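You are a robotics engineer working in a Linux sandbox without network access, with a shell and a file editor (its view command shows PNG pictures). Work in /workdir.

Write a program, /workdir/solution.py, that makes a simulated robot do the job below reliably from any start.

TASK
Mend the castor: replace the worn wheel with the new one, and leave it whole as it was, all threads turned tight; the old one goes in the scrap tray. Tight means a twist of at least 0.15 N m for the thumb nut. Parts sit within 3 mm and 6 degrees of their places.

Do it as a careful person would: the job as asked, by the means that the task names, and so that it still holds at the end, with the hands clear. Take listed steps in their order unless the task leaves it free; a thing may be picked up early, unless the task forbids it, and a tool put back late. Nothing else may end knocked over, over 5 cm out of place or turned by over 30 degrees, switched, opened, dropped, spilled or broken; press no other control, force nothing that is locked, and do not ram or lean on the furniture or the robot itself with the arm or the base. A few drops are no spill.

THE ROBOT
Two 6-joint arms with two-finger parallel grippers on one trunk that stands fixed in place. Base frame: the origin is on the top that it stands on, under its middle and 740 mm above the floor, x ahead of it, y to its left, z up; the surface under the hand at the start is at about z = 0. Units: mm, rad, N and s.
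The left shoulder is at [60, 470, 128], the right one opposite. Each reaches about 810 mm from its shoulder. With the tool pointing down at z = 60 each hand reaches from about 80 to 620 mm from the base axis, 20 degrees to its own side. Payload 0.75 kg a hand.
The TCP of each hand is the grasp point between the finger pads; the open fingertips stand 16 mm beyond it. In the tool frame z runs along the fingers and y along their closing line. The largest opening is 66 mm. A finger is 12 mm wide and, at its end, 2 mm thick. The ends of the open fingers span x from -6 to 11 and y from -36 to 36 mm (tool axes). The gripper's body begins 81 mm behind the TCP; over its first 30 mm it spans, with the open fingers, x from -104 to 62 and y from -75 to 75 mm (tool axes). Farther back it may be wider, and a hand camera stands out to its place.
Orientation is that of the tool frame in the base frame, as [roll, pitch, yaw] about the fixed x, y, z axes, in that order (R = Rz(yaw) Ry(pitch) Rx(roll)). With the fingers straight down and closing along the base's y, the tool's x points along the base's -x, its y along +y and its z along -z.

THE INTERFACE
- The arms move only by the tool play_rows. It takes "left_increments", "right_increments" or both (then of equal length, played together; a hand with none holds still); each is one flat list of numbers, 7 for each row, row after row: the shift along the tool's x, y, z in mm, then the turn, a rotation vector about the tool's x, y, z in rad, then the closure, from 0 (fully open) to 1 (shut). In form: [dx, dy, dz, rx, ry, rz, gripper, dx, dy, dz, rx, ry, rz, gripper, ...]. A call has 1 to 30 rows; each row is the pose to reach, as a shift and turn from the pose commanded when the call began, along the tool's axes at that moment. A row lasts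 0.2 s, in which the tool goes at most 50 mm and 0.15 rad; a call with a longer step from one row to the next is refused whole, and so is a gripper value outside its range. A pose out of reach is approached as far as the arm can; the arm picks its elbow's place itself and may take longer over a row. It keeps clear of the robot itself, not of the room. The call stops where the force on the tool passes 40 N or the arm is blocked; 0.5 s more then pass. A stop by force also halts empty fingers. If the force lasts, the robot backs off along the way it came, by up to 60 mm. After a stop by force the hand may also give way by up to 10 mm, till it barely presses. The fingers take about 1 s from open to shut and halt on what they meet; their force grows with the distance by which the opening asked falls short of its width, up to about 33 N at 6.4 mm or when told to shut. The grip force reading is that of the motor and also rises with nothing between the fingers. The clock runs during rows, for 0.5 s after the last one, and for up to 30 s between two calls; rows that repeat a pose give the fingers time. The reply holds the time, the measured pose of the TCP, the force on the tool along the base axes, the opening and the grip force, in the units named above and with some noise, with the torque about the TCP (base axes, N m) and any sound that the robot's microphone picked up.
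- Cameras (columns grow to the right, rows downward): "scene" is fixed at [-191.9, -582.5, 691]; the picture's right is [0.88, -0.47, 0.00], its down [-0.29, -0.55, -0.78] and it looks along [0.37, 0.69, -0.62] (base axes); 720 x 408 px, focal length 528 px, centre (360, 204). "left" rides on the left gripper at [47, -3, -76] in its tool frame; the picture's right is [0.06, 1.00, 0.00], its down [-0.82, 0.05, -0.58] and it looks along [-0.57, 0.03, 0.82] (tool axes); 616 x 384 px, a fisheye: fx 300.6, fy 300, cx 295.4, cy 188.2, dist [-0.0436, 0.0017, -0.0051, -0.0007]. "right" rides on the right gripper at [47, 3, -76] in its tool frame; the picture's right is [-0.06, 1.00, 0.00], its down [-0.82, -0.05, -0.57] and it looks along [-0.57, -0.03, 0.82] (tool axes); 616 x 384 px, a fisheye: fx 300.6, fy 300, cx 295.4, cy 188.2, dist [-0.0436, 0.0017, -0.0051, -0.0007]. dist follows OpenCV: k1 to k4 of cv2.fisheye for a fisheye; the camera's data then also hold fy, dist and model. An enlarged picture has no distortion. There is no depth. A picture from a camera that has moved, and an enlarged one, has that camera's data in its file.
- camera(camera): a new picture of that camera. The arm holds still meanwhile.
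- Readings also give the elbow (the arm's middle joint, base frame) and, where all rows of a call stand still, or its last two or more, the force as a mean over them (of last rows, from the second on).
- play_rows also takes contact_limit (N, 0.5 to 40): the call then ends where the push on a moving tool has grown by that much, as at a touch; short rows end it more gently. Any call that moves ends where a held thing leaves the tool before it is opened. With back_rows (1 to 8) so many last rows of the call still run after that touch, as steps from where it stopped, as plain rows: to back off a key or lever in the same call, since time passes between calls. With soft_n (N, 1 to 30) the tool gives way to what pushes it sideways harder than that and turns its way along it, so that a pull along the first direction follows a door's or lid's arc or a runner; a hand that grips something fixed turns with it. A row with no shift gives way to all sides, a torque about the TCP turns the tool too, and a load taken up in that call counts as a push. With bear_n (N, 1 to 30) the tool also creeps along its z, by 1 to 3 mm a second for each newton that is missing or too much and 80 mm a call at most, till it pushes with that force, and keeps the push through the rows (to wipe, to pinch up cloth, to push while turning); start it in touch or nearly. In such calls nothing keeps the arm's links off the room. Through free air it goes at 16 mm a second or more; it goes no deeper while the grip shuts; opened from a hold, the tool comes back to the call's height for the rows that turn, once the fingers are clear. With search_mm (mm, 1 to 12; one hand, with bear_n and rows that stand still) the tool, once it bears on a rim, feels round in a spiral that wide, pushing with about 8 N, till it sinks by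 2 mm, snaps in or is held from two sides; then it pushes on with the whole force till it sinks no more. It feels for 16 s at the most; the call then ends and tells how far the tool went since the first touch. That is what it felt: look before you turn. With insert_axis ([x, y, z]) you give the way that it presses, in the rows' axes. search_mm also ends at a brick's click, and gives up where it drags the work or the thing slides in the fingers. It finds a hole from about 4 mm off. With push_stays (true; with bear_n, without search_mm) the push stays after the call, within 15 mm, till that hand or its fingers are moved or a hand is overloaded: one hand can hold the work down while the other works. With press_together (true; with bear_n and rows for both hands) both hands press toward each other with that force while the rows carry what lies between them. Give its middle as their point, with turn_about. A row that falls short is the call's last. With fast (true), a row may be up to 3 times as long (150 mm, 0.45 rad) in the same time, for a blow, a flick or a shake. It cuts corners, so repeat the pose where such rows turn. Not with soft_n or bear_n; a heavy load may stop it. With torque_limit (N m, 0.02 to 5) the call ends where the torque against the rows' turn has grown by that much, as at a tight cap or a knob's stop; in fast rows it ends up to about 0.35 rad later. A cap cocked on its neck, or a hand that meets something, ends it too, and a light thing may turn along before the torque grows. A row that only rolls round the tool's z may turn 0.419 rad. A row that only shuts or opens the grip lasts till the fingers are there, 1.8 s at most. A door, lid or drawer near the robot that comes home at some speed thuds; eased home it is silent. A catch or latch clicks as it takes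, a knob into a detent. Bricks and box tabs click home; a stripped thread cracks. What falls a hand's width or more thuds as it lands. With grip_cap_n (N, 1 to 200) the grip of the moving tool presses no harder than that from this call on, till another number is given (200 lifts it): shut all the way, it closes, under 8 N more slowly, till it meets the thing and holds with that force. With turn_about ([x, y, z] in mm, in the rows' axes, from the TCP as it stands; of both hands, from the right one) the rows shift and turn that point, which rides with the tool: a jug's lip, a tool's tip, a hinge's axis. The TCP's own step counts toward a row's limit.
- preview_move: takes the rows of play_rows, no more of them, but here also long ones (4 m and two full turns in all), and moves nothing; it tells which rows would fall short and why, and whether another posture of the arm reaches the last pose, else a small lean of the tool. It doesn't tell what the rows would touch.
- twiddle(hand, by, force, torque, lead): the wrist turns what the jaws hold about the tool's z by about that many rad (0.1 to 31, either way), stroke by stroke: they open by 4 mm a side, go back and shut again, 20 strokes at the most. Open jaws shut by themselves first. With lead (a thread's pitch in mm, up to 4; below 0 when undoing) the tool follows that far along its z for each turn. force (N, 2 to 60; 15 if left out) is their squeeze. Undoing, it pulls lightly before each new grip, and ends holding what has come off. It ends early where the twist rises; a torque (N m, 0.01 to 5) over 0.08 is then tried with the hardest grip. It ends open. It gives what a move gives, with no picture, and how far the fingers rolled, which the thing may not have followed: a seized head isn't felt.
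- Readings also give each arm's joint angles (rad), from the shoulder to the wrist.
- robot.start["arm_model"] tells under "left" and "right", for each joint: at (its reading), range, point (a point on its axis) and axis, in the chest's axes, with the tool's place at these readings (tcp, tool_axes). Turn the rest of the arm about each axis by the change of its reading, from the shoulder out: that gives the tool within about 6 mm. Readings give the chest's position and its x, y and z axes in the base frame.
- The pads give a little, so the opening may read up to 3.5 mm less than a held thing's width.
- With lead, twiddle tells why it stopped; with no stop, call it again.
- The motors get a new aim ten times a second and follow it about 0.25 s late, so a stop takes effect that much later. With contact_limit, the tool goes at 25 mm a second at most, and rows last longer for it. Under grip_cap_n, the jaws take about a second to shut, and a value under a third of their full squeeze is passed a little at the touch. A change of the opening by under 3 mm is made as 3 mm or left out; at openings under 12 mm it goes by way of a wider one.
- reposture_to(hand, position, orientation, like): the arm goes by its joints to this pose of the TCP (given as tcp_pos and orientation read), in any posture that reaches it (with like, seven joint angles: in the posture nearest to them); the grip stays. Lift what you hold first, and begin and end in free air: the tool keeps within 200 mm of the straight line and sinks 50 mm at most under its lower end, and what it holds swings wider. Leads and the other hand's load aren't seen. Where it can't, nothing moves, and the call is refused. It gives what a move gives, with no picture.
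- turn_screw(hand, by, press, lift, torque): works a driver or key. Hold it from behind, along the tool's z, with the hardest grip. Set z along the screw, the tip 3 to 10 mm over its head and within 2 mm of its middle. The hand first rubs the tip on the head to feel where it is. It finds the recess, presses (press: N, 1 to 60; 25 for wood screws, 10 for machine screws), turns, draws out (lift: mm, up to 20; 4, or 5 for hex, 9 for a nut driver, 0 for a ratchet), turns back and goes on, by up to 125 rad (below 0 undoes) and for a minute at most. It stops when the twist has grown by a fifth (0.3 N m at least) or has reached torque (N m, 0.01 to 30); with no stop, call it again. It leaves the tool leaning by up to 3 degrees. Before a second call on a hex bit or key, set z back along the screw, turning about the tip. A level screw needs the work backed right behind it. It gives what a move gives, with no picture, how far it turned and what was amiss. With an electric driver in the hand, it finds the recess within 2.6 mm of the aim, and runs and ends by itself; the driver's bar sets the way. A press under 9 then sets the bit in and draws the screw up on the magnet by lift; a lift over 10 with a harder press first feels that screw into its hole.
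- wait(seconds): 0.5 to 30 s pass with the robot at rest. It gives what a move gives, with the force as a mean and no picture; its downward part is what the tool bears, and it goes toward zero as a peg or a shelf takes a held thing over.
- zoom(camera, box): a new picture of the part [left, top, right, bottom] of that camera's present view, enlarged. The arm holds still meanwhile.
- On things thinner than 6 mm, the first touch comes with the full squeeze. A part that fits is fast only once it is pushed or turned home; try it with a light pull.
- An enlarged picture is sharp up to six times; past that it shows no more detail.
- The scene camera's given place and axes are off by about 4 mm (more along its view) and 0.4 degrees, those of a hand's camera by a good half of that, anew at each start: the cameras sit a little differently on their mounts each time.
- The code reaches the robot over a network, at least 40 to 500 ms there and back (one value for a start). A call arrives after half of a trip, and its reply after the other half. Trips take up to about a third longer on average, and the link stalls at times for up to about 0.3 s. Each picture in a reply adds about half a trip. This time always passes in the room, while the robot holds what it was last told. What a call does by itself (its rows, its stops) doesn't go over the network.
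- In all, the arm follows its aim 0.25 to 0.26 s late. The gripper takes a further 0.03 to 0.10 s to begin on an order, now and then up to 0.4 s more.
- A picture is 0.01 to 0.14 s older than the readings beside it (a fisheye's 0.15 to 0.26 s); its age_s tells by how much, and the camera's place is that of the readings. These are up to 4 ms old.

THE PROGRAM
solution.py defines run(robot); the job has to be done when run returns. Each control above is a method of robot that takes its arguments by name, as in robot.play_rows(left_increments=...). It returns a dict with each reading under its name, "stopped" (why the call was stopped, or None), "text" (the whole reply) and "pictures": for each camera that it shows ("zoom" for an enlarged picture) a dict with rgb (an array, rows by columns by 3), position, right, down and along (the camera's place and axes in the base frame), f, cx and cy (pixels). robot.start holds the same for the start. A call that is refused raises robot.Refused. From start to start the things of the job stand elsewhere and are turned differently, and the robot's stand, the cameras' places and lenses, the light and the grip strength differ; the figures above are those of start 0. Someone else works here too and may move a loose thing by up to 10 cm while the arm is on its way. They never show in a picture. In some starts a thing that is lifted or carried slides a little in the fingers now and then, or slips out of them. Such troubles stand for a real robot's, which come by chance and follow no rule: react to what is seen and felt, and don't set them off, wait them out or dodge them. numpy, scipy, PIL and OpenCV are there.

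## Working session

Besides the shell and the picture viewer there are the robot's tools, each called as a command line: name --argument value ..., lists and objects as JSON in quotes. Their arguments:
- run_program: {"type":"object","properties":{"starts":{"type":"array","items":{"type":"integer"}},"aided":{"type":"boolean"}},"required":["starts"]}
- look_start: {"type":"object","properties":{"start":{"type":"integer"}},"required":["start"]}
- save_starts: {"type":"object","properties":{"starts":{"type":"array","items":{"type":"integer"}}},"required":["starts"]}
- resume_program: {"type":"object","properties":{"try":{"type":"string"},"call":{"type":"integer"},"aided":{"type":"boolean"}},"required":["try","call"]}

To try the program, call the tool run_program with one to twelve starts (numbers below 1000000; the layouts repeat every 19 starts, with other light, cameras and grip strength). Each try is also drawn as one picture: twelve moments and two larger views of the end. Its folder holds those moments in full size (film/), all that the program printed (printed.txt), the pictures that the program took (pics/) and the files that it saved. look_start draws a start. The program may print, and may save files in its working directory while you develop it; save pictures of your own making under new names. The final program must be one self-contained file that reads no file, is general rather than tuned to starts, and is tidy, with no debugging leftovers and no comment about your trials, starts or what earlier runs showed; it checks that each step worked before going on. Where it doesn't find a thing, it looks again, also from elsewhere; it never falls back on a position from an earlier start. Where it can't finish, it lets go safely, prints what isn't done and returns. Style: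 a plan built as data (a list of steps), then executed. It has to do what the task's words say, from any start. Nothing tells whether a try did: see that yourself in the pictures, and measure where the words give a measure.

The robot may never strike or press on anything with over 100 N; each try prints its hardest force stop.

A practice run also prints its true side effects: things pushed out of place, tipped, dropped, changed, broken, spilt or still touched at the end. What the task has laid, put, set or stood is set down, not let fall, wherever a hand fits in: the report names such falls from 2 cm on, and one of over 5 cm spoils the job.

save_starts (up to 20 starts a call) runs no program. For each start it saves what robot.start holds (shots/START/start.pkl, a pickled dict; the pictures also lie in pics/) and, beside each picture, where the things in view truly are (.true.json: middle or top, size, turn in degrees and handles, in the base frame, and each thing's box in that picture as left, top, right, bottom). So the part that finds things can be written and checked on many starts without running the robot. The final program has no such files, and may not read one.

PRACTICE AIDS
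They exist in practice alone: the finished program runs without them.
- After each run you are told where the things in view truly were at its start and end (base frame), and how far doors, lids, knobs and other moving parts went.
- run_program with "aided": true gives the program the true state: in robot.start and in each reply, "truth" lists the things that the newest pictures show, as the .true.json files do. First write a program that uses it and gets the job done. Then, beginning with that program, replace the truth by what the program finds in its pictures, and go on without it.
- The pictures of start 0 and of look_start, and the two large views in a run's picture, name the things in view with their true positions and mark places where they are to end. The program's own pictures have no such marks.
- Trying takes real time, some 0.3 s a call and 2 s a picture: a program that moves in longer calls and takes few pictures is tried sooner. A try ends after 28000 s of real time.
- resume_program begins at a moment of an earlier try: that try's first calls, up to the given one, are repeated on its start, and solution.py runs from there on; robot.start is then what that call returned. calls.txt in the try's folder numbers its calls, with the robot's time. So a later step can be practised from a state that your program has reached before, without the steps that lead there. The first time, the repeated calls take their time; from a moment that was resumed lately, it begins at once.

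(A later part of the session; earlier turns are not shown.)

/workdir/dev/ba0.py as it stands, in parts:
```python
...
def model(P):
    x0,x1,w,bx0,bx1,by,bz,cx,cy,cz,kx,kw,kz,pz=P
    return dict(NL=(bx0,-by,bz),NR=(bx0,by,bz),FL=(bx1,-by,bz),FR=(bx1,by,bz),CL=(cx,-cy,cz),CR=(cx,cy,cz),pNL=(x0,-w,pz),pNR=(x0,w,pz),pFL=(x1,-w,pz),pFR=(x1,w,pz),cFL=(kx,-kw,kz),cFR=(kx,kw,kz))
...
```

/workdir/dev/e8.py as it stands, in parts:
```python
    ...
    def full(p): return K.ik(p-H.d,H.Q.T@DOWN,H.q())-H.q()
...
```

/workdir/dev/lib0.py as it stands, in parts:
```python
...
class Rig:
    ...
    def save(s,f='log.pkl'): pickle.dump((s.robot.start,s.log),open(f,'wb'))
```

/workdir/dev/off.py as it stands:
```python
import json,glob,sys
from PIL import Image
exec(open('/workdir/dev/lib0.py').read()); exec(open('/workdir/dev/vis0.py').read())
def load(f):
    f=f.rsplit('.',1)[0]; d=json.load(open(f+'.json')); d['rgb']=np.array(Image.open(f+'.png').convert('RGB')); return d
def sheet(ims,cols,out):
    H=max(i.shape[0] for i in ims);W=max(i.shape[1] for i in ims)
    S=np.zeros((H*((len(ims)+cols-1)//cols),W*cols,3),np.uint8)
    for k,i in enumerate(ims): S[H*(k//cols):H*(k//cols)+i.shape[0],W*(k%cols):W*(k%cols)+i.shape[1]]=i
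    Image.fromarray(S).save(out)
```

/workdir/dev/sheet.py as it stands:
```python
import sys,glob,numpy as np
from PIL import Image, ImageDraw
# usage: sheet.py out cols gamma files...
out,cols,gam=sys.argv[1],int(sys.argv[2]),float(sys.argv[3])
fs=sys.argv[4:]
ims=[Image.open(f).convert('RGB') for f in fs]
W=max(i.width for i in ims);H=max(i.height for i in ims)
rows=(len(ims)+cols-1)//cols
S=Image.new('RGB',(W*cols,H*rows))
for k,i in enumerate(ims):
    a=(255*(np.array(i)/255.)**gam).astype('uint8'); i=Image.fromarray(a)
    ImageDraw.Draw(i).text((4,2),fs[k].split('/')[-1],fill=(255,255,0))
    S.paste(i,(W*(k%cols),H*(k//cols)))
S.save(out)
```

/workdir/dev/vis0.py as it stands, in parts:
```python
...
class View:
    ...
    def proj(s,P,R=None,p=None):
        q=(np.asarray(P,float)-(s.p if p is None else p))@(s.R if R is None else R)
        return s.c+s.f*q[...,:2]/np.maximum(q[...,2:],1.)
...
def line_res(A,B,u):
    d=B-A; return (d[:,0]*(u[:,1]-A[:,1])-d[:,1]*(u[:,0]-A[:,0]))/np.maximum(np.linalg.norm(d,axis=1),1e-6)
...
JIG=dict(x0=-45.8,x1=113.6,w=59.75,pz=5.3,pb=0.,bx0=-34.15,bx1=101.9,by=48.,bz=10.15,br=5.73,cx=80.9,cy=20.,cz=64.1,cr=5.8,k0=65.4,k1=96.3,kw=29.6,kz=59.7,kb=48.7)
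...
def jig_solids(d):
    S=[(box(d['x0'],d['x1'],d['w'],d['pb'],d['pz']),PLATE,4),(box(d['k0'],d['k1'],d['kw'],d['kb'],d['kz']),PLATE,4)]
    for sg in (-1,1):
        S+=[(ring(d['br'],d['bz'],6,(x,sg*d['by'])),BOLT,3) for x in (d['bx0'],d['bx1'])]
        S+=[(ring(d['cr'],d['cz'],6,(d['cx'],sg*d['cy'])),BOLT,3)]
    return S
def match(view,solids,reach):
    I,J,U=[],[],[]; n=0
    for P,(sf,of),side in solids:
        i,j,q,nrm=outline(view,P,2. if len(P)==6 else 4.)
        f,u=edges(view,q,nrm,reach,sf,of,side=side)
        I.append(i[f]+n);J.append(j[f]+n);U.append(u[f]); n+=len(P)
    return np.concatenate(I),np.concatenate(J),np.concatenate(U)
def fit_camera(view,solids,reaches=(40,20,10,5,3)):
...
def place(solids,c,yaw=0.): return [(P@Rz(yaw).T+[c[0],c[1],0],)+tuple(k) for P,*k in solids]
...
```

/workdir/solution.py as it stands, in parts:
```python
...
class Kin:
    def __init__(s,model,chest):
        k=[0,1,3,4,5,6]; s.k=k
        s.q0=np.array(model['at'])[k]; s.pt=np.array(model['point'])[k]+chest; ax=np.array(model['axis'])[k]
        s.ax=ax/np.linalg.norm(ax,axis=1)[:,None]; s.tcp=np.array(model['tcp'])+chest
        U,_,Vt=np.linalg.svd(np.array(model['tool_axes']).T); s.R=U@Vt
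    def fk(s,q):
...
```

View /workdir/v/a.png

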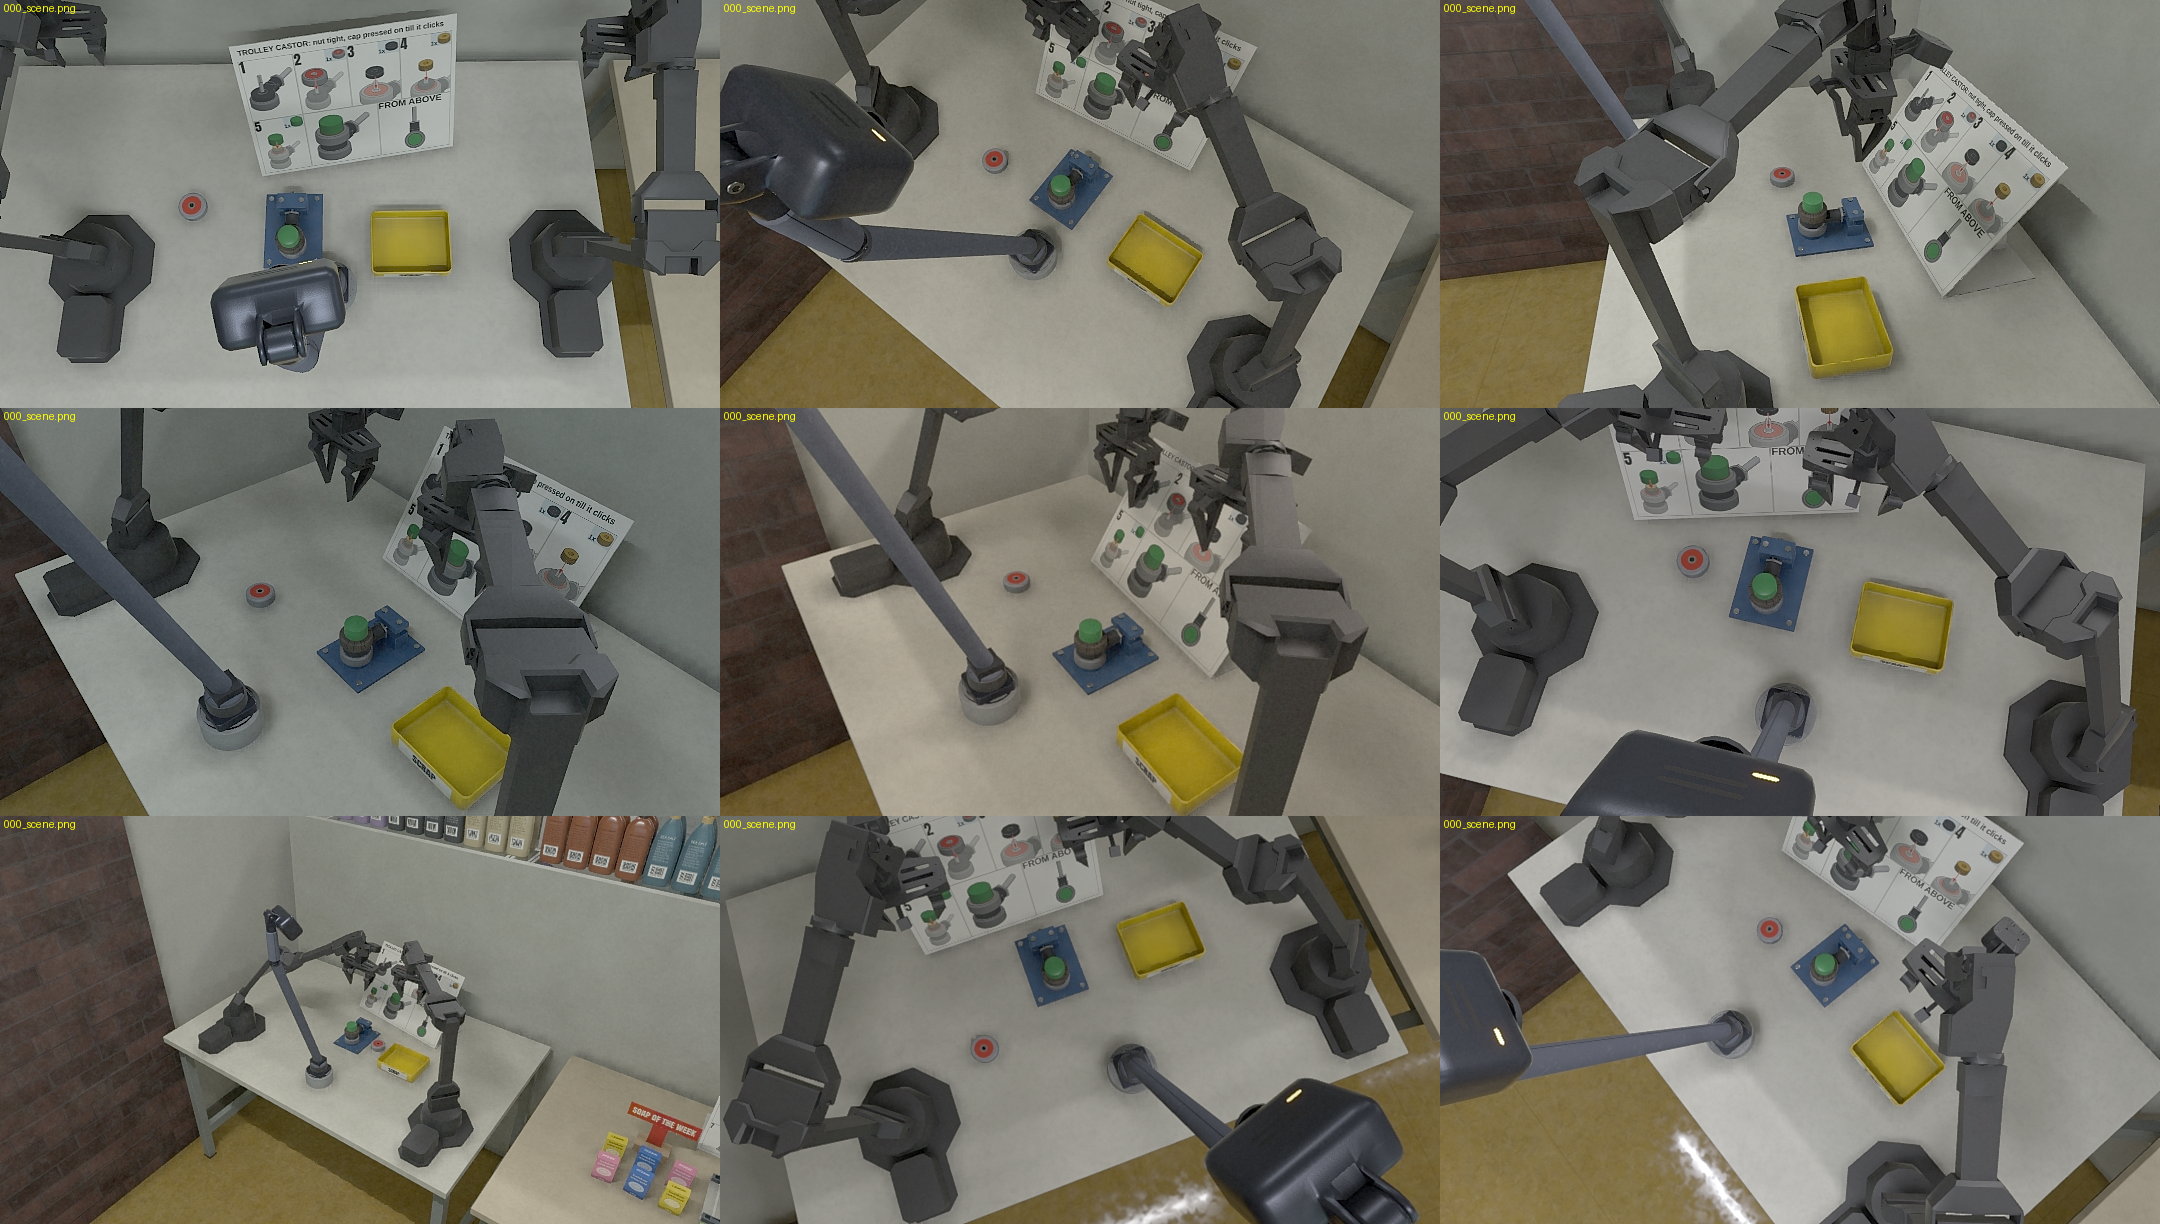

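View /workdir/v/b.png

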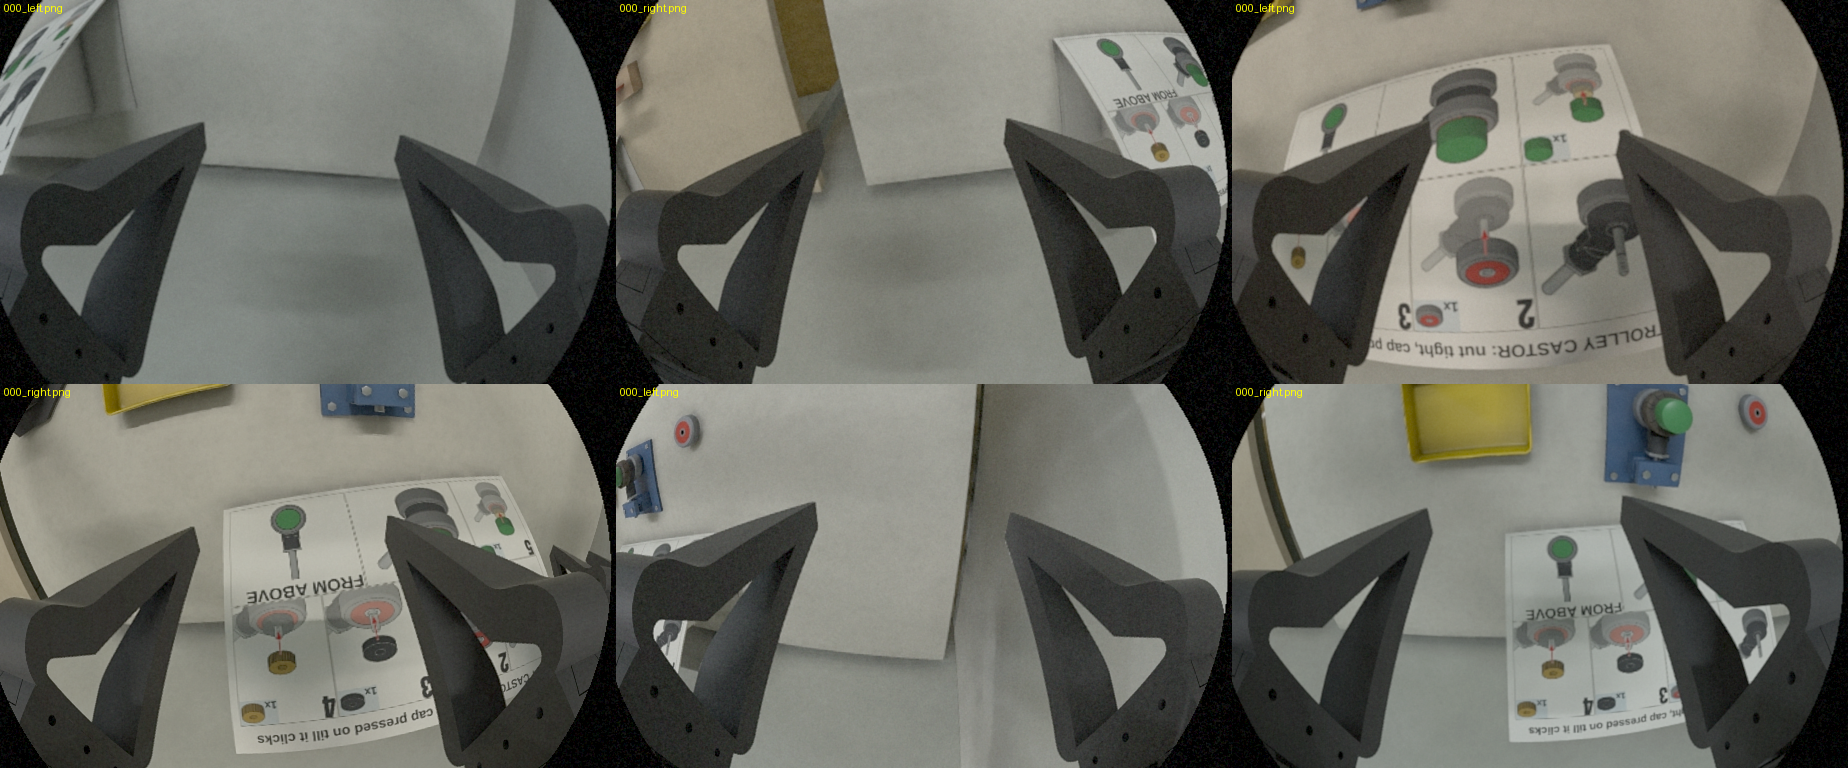

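```bash
mkdir -p /workdir/src; cd /workdir; cat > dev/k1.py <<'EOF'
import pickle
import cv2
import numpy as np
from scipy.spatial.transform import Rotation
np.set_printoptions(precision=2,suppress=True,linewidth=170)
UP = np.array([0., 0., 1.])
DOWN = np.diag([-1., 1., -1.])
def rotation(vector): return Rotation.from_rotvec(vector).as_matrix()
def rotvec(matrix): return Rotation.from_matrix(matrix).as_rotvec()
def spin(yaw): return rotation(np.multiply.outer(yaw, UP))
def attitude(yaw, lean): return spin(yaw) @ rotation(np.multiply.outer(lean, [0., 1., 0.])) @ DOWN
def turned(matrix, vector): return (matrix @ np.asarray(vector, float)[..., None])[..., 0]
class Chain:
    JOINTS = [0, 1, 3, 4, 5, 6]
    def __init__(self, model, chest):
        pick = lambda key: np.array(model[key], float)[self.JOINTS]
        self.rest, self.range = pick('at'), pick('range')
        self.points = pick('point') + chest
        self.axes = pick('axis') / np.linalg.norm(pick('axis'), axis=1)[:, None]
        self.tcp = np.array(model['tcp']) + chest
        self.tool = Rotation.from_matrix(np.array(model['tool_axes']).T).as_matrix()
    def forward(self, q):
        q = np.asarray(q, float)
        axes, shift = np.broadcast_to(np.eye(3), q.shape[:-1] + (3, 3)), np.zeros(q.shape[:-1] + (3,))
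        directions, points = [], []
        for k, (axis, point) in enumerate(zip(self.axes, self.points)):
            directions.append(axes @ axis)
            points.append(axes @ point + shift)
            axes = axes @ rotation(np.multiply.outer(q[..., k] - self.rest[k], axis))
            shift = points[-1] - axes @ point
        tcp = axes @ self.tcp + shift
        columns = [np.concatenate([np.cross(a, tcp - p), a], -1) for a, p in zip(directions, points)]
        return tcp, axes @ self.tool, np.stack(columns, -1)
    def inverse(self, tcp, axes, q):
        q = np.array(np.broadcast_to(q, np.shape(tcp)[:-1] + (6,)))
        for _ in range(25):
            at, at_axes, jacobian = self.forward(q)
            error = np.concatenate([tcp - at, rotvec(axes @ at_axes.swapaxes(-1, -2))], -1)
            if np.abs(error[...,:3]).max() < 1e-3 and np.abs(error[...,3:]).max()<1e-5: break
            step = np.linalg.solve(jacobian, error[..., None])[..., 0]
            q += step / np.maximum(1, np.abs(step).max(-1, keepdims=True) / .4)
        return q
EOF
cat > dev/e17.py <<'EOF'
def run(robot):
    last=robot.start; T={t['name']:t for t in last['truth'] if 'centre' in t}; c=np.array(T['hub cap']['centre'])*[1,1,0]
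    data=[]
    def pose(h): return np.array(last[h+'_tcp_pos']),Rotation.from_euler('xyz',last[h+'_orientation']).as_matrix()
    def go(h,p,yaw,lean,cur,grip=0.):
        nonlocal last
        p0,R0=pose(h); y0,l0=cur; res=rotvec(R0@attitude(y0,l0).T)
        n=int(max(2,np.ceil(np.linalg.norm(p-p0)/30),np.ceil(np.hypot(yaw-y0,lean-l0)/.11))); t=np.arange(1,n+1)/n
        R=rotation(np.outer(1-t,res))@attitude(y0+(yaw-y0)*t,l0+(lean-l0)*t)
        w0=p0-200*R0[:,2]; w1=p-200*R[-1][:,2]; P=w0+np.outer(t,w1-w0)+200*R[:,:,2]; P[:,2]=p0[2]+t*(p[2]-p0[2])
        for k in range(0,n,30):
            rows=np.c_[(P[k:k+30]-p0)@R0,rotvec(R0.T@R[k:k+30]),np.full(len(P[k:k+30]),grip)]
            last=robot.play_rows(**{h+'_increments':rows.ravel().tolist()}); p0,R0=P[k:k+30][-1],R[k:k+30][-1]
        if 'short' in last['text'] or last['stopped']: print(h,p,yaw,lean,last['stopped'],[l for l in last['text'].split('\n') if 'short' in l])
    cur={'left':(0,0),'right':(0,0)}
    go('left',np.array([230,380,260.]),0,0,cur['left']); go('right',np.array([230,-380,260.]),0,0,cur['right'])
    for h,sg in (('left',1),('right',-1)):
        K=Chain(robot.start['arm_model'][h],np.array([0,0,128.])); rng=np.random.default_rng(3); poses=[]
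        while len(poses)<16:
            k=len(poses)
            if k<2: p=c+[0,0,(210,150)[k]]; yaw=rng.uniform(-.3,.3); lean=rng.uniform(-.1,.7)
            elif k<10: p=c+[0,0,rng.uniform(135,160)]; yaw=rng.uniform(-1.6,1.6); lean=rng.uniform(-.2,.65)
            else:
                a=rng.uniform(.8,2.2)*sg; p=c+[130*np.cos(a),130*np.sin(a),rng.uniform(130,170)]; yaw=(a-sg*np.pi)+rng.uniform(-.3,.3); lean=rng.uniform(-.2,.4)
            w=p-200*attitude(yaw,lean)[:,2]; s=np.array([60,470*sg,128])
            if np.linalg.norm(w-s)<585 and w[0]>65+.235*(470-sg*w[1]) and abs(yaw+sg*1.2)<2.8: poses.append((p,yaw,lean))
        for p,yaw,lean in poses:
            go(h,p,yaw,lean,cur[h]); cur[h]=(yaw,lean)
            r=robot.zoom(camera=h,box=[130,0,470,300]); data.append((h,{k:v for k,v in last.items() if k!='pictures'},r['pictures']['zoom']))
        go(h,np.array([230,380*sg,260.]),0,0,cur[h])
    pickle.dump((robot.start['arm_model'],c,data),open('data.pkl','wb'))
EOF
cat dev/k1.py dev/e17.py > solution.py
```

```text
(no output)
```

run_program --starts '[1,5,12]' --aided true

```text
start 1: the program ran to its end; ended at 89 s after 68 calls; force stops 0; side effects: none; picture: runs/021_start1/film.png
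truly, at the start (base frame, mm): new wheel middle [191.0, 199.0, 11.0], turned 28.0 degrees; hub cap middle [140.0, 30.0, 87.0], turned -90.0 degrees; worn wheel middle [140.0, 30.0, 63.0], turned -90.0 degrees; scrap tray top [140.0, -210.0, 4.0], turned -90.0 degrees; leaflet middle [404.0, -36.0, 133.0], turned -93.0 degrees; scrap tray middle [140.0, -210.0, 20.0], turned -90.0 degrees
truly, at the end (base frame, mm): new wheel middle [191.0, 199.0, 11.0], turned 28.0 degrees; hub cap middle [140.0, 30.0, 87.0], turned -90.0 degrees; worn wheel middle [140.0, 30.0, 63.0], turned -90.0 degrees; scrap tray top [140.0, -210.0, 4.0], turned -90.0 degrees; scrap tray middle [140.0, -210.0, 20.0], turned -90.0 degrees; leaflet middle [404.0, -36.0, 133.0], turned -93.0 degrees

start 5: the program ran to its end; ended at 91 s after 68 calls; force stops 0; side effects: none; picture: runs/021_start5/film.png
truly, at the start (base frame, mm): new wheel middle [177.0, 293.0, 11.0], turned -165.0 degrees; hub cap middle [90.0, 80.0, 87.0], turned -90.0 degrees; worn wheel middle [90.0, 80.0, 63.0], turned -90.0 degrees; scrap tray top [90.0, -160.0, 4.0], turned -90.0 degrees
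truly, at the end (base frame, mm): new wheel middle [177.0, 293.0, 11.0], turned -165.0 degrees; hub cap middle [90.0, 80.0, 87.0], turned -90.0 degrees; worn wheel middle [90.0, 80.0, 63.0], turned -90.0 degrees; scrap tray top [90.0, -160.0, 4.0], turned -90.0 degrees; scrap tray middle [90.0, -160.0, 20.0], turned -90.0 degrees; leaflet middle [375.0, -41.0, 133.0], turned -81.0 degrees

start 12: the simulator could not run this start; take another
```

```bash
cd /workdir; cat runs/021_start*/printed.txt | head; ls runs/021*; python3 dev/sheet.py v/a.png 8 0.7 $(ls runs/021_start5/pics/*zoom*.png); python3 -c "
from PIL import Image
i=Image.open('v/a.png'); print(i.size); i.resize((i.width*2//5,i.height*2//5)).save('v/a.png')"
```

```text
runs/021_start1:
calls.txt
data.pkl
film
film.png
pics
printed.txt
solution.py

runs/021_start12:
pics
printed.txt
solution.py

runs/021_start5:
calls.txt
data.pkl
film
film.png
pics
printed.txt
solution.py
(4928, 2464)
```

View /workdir/v/a.png

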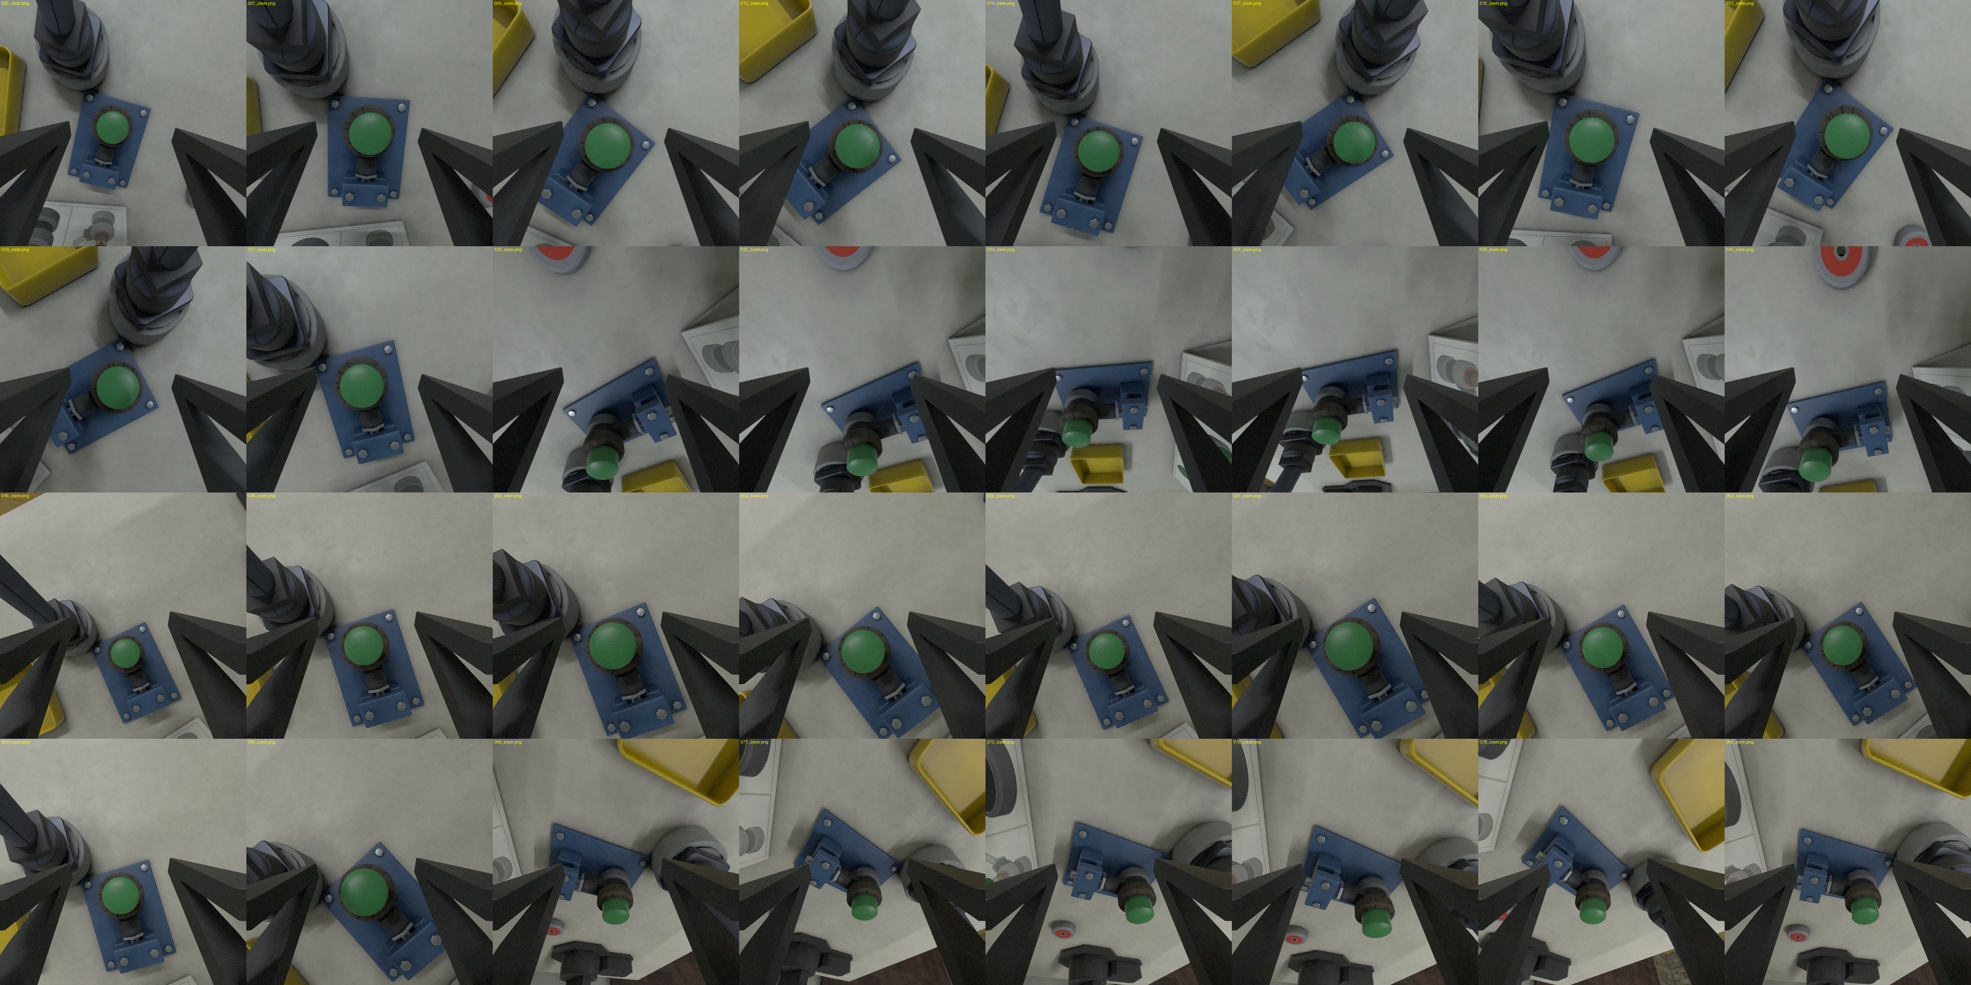

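```bash
cd /workdir; cat > dev/ba1.py <<'EOF'
exec(open('/workdir/dev/off.py').read()); exec(open('/workdir/dev/k1.py').read())
from scipy.optimize import least_squares
for run in sys.argv[1:]:
  model,c,data=pickle.load(open(f'runs/{run}/data.pkl','rb'))
  S=place(jig_solids(JIG),c); P=np.concatenate([s[0] for s in S])
  for h in ('left','right'):
    K=Chain(model[h],np.array([0,0,128.])); obs=[]
    for hh,r,pic in data:
        if hh!=h: continue
        p=np.array(r[h+'_tcp_pos']); R=Rotation.from_euler('xyz',r[h+'_orientation']).as_matrix()
        q=K.inverse(p,R,np.array(r[h+'_joint angles'])[K.JOINTS]); v=View(pic)
        obs.append([q,v,R.T@v.R,R.T@(v.p-p)])
    def cam(x,o):
        q=o[0]; J=K.forward(q)[2]
        p,R,_=K.forward(q+x[:6]+x[15:21]*J[2]/400); return R@rotation(x[6:9])@o[2],p+R@(o[3]+x[9:12])+x[12:15]
    x=np.zeros(21); pr=np.array([.02]*3+[.05]*3+[.005]*3+[2.5]*3+[.01,.01,1]+[1e-5]*6)
    def solve(x,pr,M):
        def res(x):
            out=[]
            for o,(i,j,u) in M:
                uv=o[1].proj(P,*cam(x,o)); out.append(line_res(uv[i],uv[j],u))
            return np.r_[np.concatenate(out),x/pr]
        s=least_squares(res,x,loss='cauchy',x_scale=pr); return s.x,np.median(abs(s.fun))
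    for n,reach in ((2,40),(2,20),(2,10),(2,5),(10,15),(16,15),(16,6),(16,3)):
        M=[]
        for o in obs[:n]:
            o[1].R,o[1].p=cam(x,o); M.append((o,match(o[1],S,reach)))
        x,e=solve(x,pr,M)
        if n==2: x2=x.copy()
    print(run,h,'res %.2f'%e,'dq',np.degrees(x[:6]),'mount',np.degrees(x[6:9]),x[9:12],'base',x[12:15])
    pr2=pr.copy(); pr2[15:]=[1e-5,.02,.02,.02,.02,1e-5]
    xg,e=solve(x,pr2,M); print('  with sag res %.2f'%e,'dq',np.degrees(xg[:6]),'mount',np.degrees(xg[6:9]),xg[9:12],'base',xg[12:15],'sag',np.degrees(xg[15:]))
    for k,o in enumerate(obs):
        v=o[1]; v.R,v.p=cam(x,o); i,j,u,r=fit_camera(v,S,(5,3))
        def tcp(R,p): return p-R@o[2].T@(o[3]+x[9:12])
        t=tcp(v.R,v.p); p,R,_=K.forward(o[0]); Q=v.R@o[2].T@R.T
        print('   ',k,len(r),'%.2f'%np.median(abs(r)),'d',t-p,'Q',np.degrees(rotvec(Q)),'| all',t-tcp(*cam(x,o)),'first2',t-tcp(*cam(x2,o)),'sag',t-tcp(*cam(xg,o)))
EOF
python3 dev/ba1.py 021_start1 021_start5
```

```text
021_start1 left res 0.37 dq [ 1.57  0.17  0.2  -4.04 -0.83 73.38] mount [ 0.05  0.04 69.33] [-25.56  46.28   2.45] base [-0.   -3.32 -0.95]
  with sag res 0.36 dq [ 1.53 -0.49  0.39 -4.08 -0.76 75.78] mount [ 0.11  0.02 71.77] [-27.47  47.51   0.24] base [-0.   -4.53 -4.25] sag [-0.   -0.38 -0.02  0.71  0.87 -0.  ]
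    0 332 0.12 d [-14.24 -56.32  -1.98] Q [ 2.08 -4.06  2.54] | all [-1.26  0.04  0.09] first2 [-0.68  0.13 -0.22] sag [-1.29 -0.07  0.08]
    1 431 0.16 d [-34.54 -46.37  -2.52] Q [ 1.57 -4.11  2.39] | all [-0.01 -0.4   0.15] first2 [ 0.25 -0.08  0.08] sag [ 0.   -0.42  0.14]
    2 454 0.18 d [-38.82 -41.58  -3.59] Q [ 1.33 -4.4   1.94] | all [ 0.16 -0.09 -0.08] first2 [ 1.37 -0.16 -0.17] sag [ 0.14 -0.09 -0.12]
    3 431 0.17 d [-10.36 -55.83  -1.97] Q [ 2.4  -3.76  1.34] | all [-0.59  0.11 -0.5 ] first2 [ 0.1   2.33 -1.04] sag [-0.7   0.09 -0.56]
    4 374 0.15 d [-48.6 -28.2  -1.9] Q [ 1.43 -4.85  2.32] | all [-0.18  0.23 -0.22] first2 [ 3.92 -3.79 -0.93] sag [-0.36  0.32 -0.43]
    5 412 0.15 d [-10.04 -58.12  -2.9 ] Q [ 1.29 -3.9   1.96] | all [-0.41 -0.13  0.03] first2 [-3.44  1.19  0.03] sag [-0.35 -0.13  0.14]
    6 324 0.14 d [ 15.87 -54.42   1.88] Q [ 2.03 -3.11  1.4 ] | all [-0.48 -0.09 -0.36] first2 [-3.61  3.45 -0.78] sag [-0.58 -0.28 -0.21]
    7 352 0.14 d [ 29.31 -48.71   3.78] Q [ 1.32 -2.91  1.36] | all [-0.39 -0.15 -0.25] first2 [-7.44  2.22 -0.22] sag [-0.44 -0.3  -0.05]
    8 421 0.16 d [-37.61 -43.04  -3.19] Q [ 1.1  -4.4   2.32] | all [ 0.15 -0.15  0.18] first2 [ 1.   -0.45  0.13] sag [ 0.17 -0.22  0.19]
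    9 376 0.17 d [-49.39 -25.71  -2.99] Q [ 1.18 -4.87  2.23] | all [ 0.23  0.56 -0.13] first2 [ 3.68 -3.33 -0.68] sag [ 0.09  0.63 -0.26]
    10 198 0.08 d [-30.37  39.29  -6.56] Q [ 1.21 -3.47  1.31] | all [0.41 0.62 0.13] first2 [ 4.81 -7.06  1.83] sag [0.4  0.26 0.28]
    11 184 0.16 d [-36.25  35.84  -7.79] Q [ 1.38 -3.32  1.27] | all [-0.31 -0.12  0.56] first2 [ 4.33 -5.47  2.15] sag [-0.19 -0.51  0.74]
    12 254 0.15 d [-41.17  24.68   4.54] Q [ 0.33 -5.1   1.09] | all [-0.23 -0.42  0.45] first2 [  3.37 -10.87   0.2 ] sag [-0.1  -0.35 -0.02]
    13 258 0.15 d [-14.3   46.78   3.55] Q [ 0.48 -4.47  1.59] | all [-0.52  0.25  0.44] first2 [  1.01 -12.56   0.4 ] sag [-0.43  0.16  0.29]
    14 212 0.09 d [-15.94  46.63   0.19] Q [ 0.67 -4.24  1.41] | all [-0.43 -0.    0.59] first2 [  1.72 -11.39   1.39] sag [-0.37 -0.19  0.54]
    15 221 0.11 d [-42.03  25.92  -9.86] Q [ 0.66 -3.17  1.31] | all [0.03 0.37 0.61] first2 [ 4.75 -3.25  2.76] sag [ 0.04 -0.17  0.94]
021_start1 right res 0.28 dq [ 0.56 -0.31  0.24  0.54 -1.8   1.14] mount [-0.13 -0.33 -0.1 ] [4.01 1.84 1.61] base [-0.   -2.92 -0.66]
  with sag res 0.27 dq [ 0.54 -1.09  1.27  0.52 -1.92  1.11] mount [-0.1  -0.36 -0.09] [4.19 1.64 0.85] base [-0.   -0.83 -2.18] sag [-0.   -0.3   0.66 -0.1   0.15  0.  ]
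    0 328 0.10 d [-4.58  3.51  1.45] Q [ 1.65 -0.22 -0.93] | all [ 0.43  0.01 -0.12] first2 [-0.1   0.06 -0.11] sag [ 0.59 -0.28 -0.08]
    1 397 0.11 d [-4.47  3.89  1.67] Q [ 1.61 -0.16 -1.07] | all [0.35 0.22 0.31] first2 [ 0.18 -0.05  0.01] sag [0.43 0.03 0.38]
    2 434 0.14 d [-4.67  3.97  0.36] Q [ 1.65 -0.27 -1.17] | all [ 0.42 -0.   -0.16] first2 [ 0.56  0.79 -1.  ] sag [ 0.37 -0.34 -0.08]
    3 333 0.11 d [-4.28  3.29  2.57] Q [ 1.33 -0.13 -1.06] | all [-0.23  0.17  0.41] first2 [-0.32 -1.88  0.26] sag [-0.01  0.05  0.43]
    4 293 0.10 d [-4.45  3.17  2.58] Q [ 1.37  0.02 -1.07] | all [-0.26  0.41 -0.  ] first2 [-0.97 -2.22  0.05] sag [-0.01  0.25 -0.07]
    5 308 0.11 d [-4.47  3.33  2.38] Q [ 1.59 -0.03 -1.11] | all [-0.03  0.32  0.11] first2 [-0.67 -1.6   0.19] sag [0.2  0.17 0.09]
    6 295 0.11 d [-2.24  1.94  2.73] Q [ 1.03 -0.15 -1.51] | all [-0.06  0.11 -0.2 ] first2 [ 0.5  -4.4  -0.93] sag [ 0.13  0.11 -0.24]
    7 400 0.12 d [-4.    3.84  0.87] Q [ 1.29 -0.23 -1.55] | all [ 0.38  0.1  -0.25] first2 [ 1.47 -0.15 -1.18] sag [ 0.42 -0.05 -0.08]
    8 398 0.13 d [-4.13  3.76  1.72] Q [ 1.48 -0.1  -1.1 ] | all [ 0.28  0.32 -0.  ] first2 [ 0.05 -0.95 -0.16] sag [0.47 0.2  0.05]
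    9 413 0.14 d [-4.5   3.7   1.43] Q [ 1.65 -0.12 -1.01] | all [0.26 0.04 0.01] first2 [-0.23 -0.42 -0.1 ] sag [ 0.38 -0.08  0.07]
    10 235 0.10 d [-4.64  4.3   0.39] Q [ 2.15  0.05 -0.54] | all [-0.31  0.16 -0.13] first2 [-2.97  0.69  0.65] sag [-0.04  0.3   0.03]
    11 196 0.09 d [-3.61  4.72  1.84] Q [ 1.8   0.16 -0.69] | all [0.19 0.96 0.43] first2 [-1.87  0.35  1.72] sag [0.42 1.17 0.64]
    12 181 0.08 d [-3.97  4.08  1.8 ] Q [ 2.03  0.21 -0.75] | all [-0.1   0.54  0.25] first2 [-2.19 -0.47  1.7 ] sag [0.04 0.84 0.49]
    13 237 0.09 d [-5.2   4.33 -0.39] Q [ 2.22  0.13 -0.27] | all [-0.57  0.17 -0.09] first2 [-3.84  1.47  0.23] sag [-0.28  0.29  0.06]
    14 174 0.09 d [-2.    6.91  2.22] Q [ 0.93  0.85 -0.29] | all [2.2  3.08 1.37] first2 [-0.36  2.76  2.46] sag [2.43 3.3  1.57]
    15 225 0.09 d [-4.52  3.65  0.9 ] Q [ 2.14 -0.03 -0.73] | all [-0.65 -0.44 -0.31] first2 [-2.99 -0.71  0.73] sag [-0.34 -0.32 -0.16]
021_start5 left res 0.21 dq [-0.29 -0.17  0.02  0.46  0.37  1.56] mount [ 0.07 -0.13  0.12] [-0.22 -1.94  1.5 ] base [ 0.   -0.   -3.66]
  with sag res 0.19 dq [-0.31  0.14 -0.14  0.47  0.29  1.44] mount [ 0.05 -0.19  0.06] [-0.2  -1.95  1.88] base [-0.    0.   -2.79] sag [ 0.    0.27 -0.27  0.18  0.35 -0.  ]
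    0 290 0.10 d [ 0.45  1.26 -1.96] Q [0.49 0.43 1.56] | all [0.13 0.17 0.02] first2 [-0.04  0.04 -0.2 ] sag [ 0.17  0.29 -0.02]
    1 347 0.12 d [ 0.34  0.78 -1.51] Q [0.5  0.34 1.62] | all [-0.02 -0.05  0.35] first2 [-0.01  0.04  0.06] sag [ 0.01 -0.    0.22]
    2 290 0.12 d [ 0.56  0.54 -1.99] Q [0.68 0.75 1.57] | all [ 0.13 -0.18 -0.03] first2 [-0.07 -2.15  0.09] sag [ 0.19 -0.09 -0.07]
    3 250 0.13 d [ 0.58  0.75 -2.07] Q [0.64 0.98 1.52] | all [0.12 0.01 0.04] first2 [ 0.02 -2.74  0.4 ] sag [0.12 0.1  0.09]
    4 354 0.14 d [ 0.29  0.54 -1.38] Q [0.71 0.6  1.49] | all [-0.15 -0.04  0.24] first2 [-0.19 -0.77  0.63] sag [-0.03  0.08  0.1 ]
    5 237 0.12 d [ 0.39  0.77 -2.37] Q [0.53 0.92 1.6 ] | all [-0.06 -0.2  -0.09] first2 [ 0.04 -2.98 -0.03] sag [-0.07 -0.1  -0.03]
    6 365 0.14 d [ 0.09  0.87 -2.1 ] Q [0.53 0.45 1.63] | all [-0.27  0.12 -0.21] first2 [-0.46 -0.55 -0.39] sag [-0.22  0.18 -0.29]
    7 306 0.12 d [ 0.56  0.94 -2.03] Q [0.55 0.64 1.66] | all [0.14 0.04 0.06] first2 [-0.05 -1.74 -0.2 ] sag [0.16 0.11 0.03]
    8 242 0.14 d [ 0.57  1.17 -2.41] Q [0.47 0.98 1.57] | all [0.1  0.19 0.  ] first2 [ 0.24 -2.9   0.13] sag [0.06 0.28 0.11]
    9 363 0.13 d [ 0.26  0.8  -1.61] Q [0.45 0.19 1.62] | all [-0.05  0.04  0.14] first2 [ 0.41  0.89 -0.04] sag [-0.02  0.06 -0.04]
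    10 252 0.13 d [-0.69  1.4  -2.92] Q [-0.11  0.56  1.9 ] | all [ 0.01  0.09 -0.19] first2 [ 4.57  1.21 -1.19] sag [-0.13  0.22 -0.02]
    11 215 0.10 d [-0.31  0.48 -3.  ] Q [0.1  0.73 1.82] | all [ 0.44 -0.75 -0.21] first2 [ 4.67  0.37 -1.23] sag [ 0.31 -0.6   0.01]
    12 211 0.16 d [-0.01  0.5  -2.85] Q [0.11 0.93 1.75] | all [ 0.73 -0.57 -0.05] first2 [ 4.04  1.2  -1.36] sag [ 0.59 -0.38  0.23]
    13 210 0.16 d [-0.49  0.52 -3.06] Q [0.09 0.92 1.75] | all [ 0.29 -0.49 -0.35] first2 [ 3.97  1.14 -1.8 ] sag [ 0.16 -0.29 -0.09]
    14 213 0.11 d [-0.54  1.41 -2.82] Q [-0.02  0.68  1.82] | all [ 0.24  0.13 -0.02] first2 [ 4.27  1.53 -0.93] sag [0.1  0.31 0.22]
    15 240 0.13 d [-0.66  1.35 -3.09] Q [-0.13  0.43  1.84] | all [ 0.07  0.05 -0.34] first2 [ 3.83  1.76 -0.97] sag [-0.11  0.16 -0.18]
021_start5 right res 0.22 dq [ 0.39 -0.34  0.01  1.27 -1.69  5.13] mount [-0.25 -0.29  0.11] [ 0.8  -0.37 -3.45] base [-0.   -3.93 -1.29]
  with sag res 0.22 dq [ 0.41 -1.04  0.58  1.2  -1.61  5.19] mount [-0.29 -0.35  0.1 ] [ 1.18 -0.6  -5.49] base [-0.   -2.28 -4.79] sag [ 0.   -0.29  0.39  0.55  1.27  0.  ]
    0 293 0.11 d [-4.9   2.13  4.81] Q [-1.08  1.66 -4.73] | all [ 0.64  0.01 -0.11] first2 [ 0.28 -0.03 -0.01] sag [ 0.45 -0.06 -0.08]
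    1 347 0.11 d [-5.08  2.99  4.55] Q [-0.77  1.24 -4.96] | all [0.46 0.21 0.23] first2 [-0.21 -0.07 -0.02] sag [0.33 0.12 0.23]
    2 379 0.14 d [-4.81  2.93  4.2 ] Q [-0.82  1.16 -5.07] | all [ 0.39 -0.12  0.08] first2 [-0.17 -0.34 -0.23] sag [ 0.29 -0.19  0.06]
    3 296 0.12 d [-3.63  2.77  4.89] Q [-0.87  2.02 -5.16] | all [0.2  0.11 0.12] first2 [ 0.25 -0.15  0.36] sag [0.14 0.19 0.14]
    4 327 0.12 d [-4.77  2.75  4.54] Q [-0.94  1.6  -4.98] | all [ 0.31  0.15 -0.12] first2 [-0.04 -0.08 -0.12] sag [ 0.19  0.15 -0.11]
    5 334 0.13 d [-4.6   2.96  4.3 ] Q [-0.78  1.63 -5.11] | all [-0.04 -0.01 -0.13] first2 [-0.4  -0.19 -0.17] sag [-0.08 -0.04 -0.13]
    6 342 0.11 d [-4.44  2.79  4.51] Q [-0.78  1.61 -5.11] | all [ 0.35  0.02 -0.01] first2 [-0.03 -0.08  0.03] sag [ 0.29  0.02 -0.02]
    7 340 0.11 d [-4.57  2.97  4.74] Q [-0.59  1.84 -5.14] | all [0.18 0.33 0.  ] first2 [-0.3   0.22  0.21] sag [0.16 0.3  0.  ]
    8 332 0.10 d [-5.26  2.49  4.16] Q [-0.76  1.25 -4.96] | all [ 0.4  -0.17 -0.16] first2 [-0.31 -0.45 -0.38] sag [ 0.25 -0.26 -0.16]
    9 296 0.10 d [-3.84  2.67  5.04] Q [-0.61  2.03 -5.25] | all [ 0.17 -0.05  0.3 ] first2 [-0.03 -0.15  0.6 ] sag [ 0.15 -0.07  0.3 ]
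    10 169 0.10 d [-5.62  3.69  3.05] Q [ 1.98  1.9  -5.27] | all [0.09 0.3  0.09] first2 [ 2.01 -0.84  0.04] sag [-0.    0.59  0.14]
    11 176 0.09 d [-5.91  3.1   2.79] Q [ 1.92  1.59 -5.24] | all [-0.21 -0.52 -0.15] first2 [ 2.34 -1.1  -0.53] sag [-0.26 -0.35 -0.12]
    12 197 0.08 d [-6.17  3.6   2.59] Q [ 2.2   1.63 -5.15] | all [-0.37 -0.18 -0.27] first2 [ 1.5  -1.31 -0.6 ] sag [-0.36  0.02 -0.26]
    13 207 0.11 d [-6.07  3.48  2.55] Q [ 2.05  1.55 -5.29] | all [-0.43 -0.36 -0.27] first2 [ 1.65 -1.4  -0.65] sag [-0.46 -0.18 -0.25]
    14 190 0.08 d [-6.18  3.31  2.18] Q [ 1.82  1.45 -5.21] | all [-0.32 -0.31 -0.49] first2 [ 2.35 -0.46 -1.04] sag [-0.38 -0.18 -0.47]
    15 215 0.10 d [-6.3   3.61  2.52] Q [ 2.14  1.53 -5.22] | all [-0.38  0.01 -0.14] first2 [ 1.34 -1.06 -0.35] sag [-0.4   0.3  -0.12]
```

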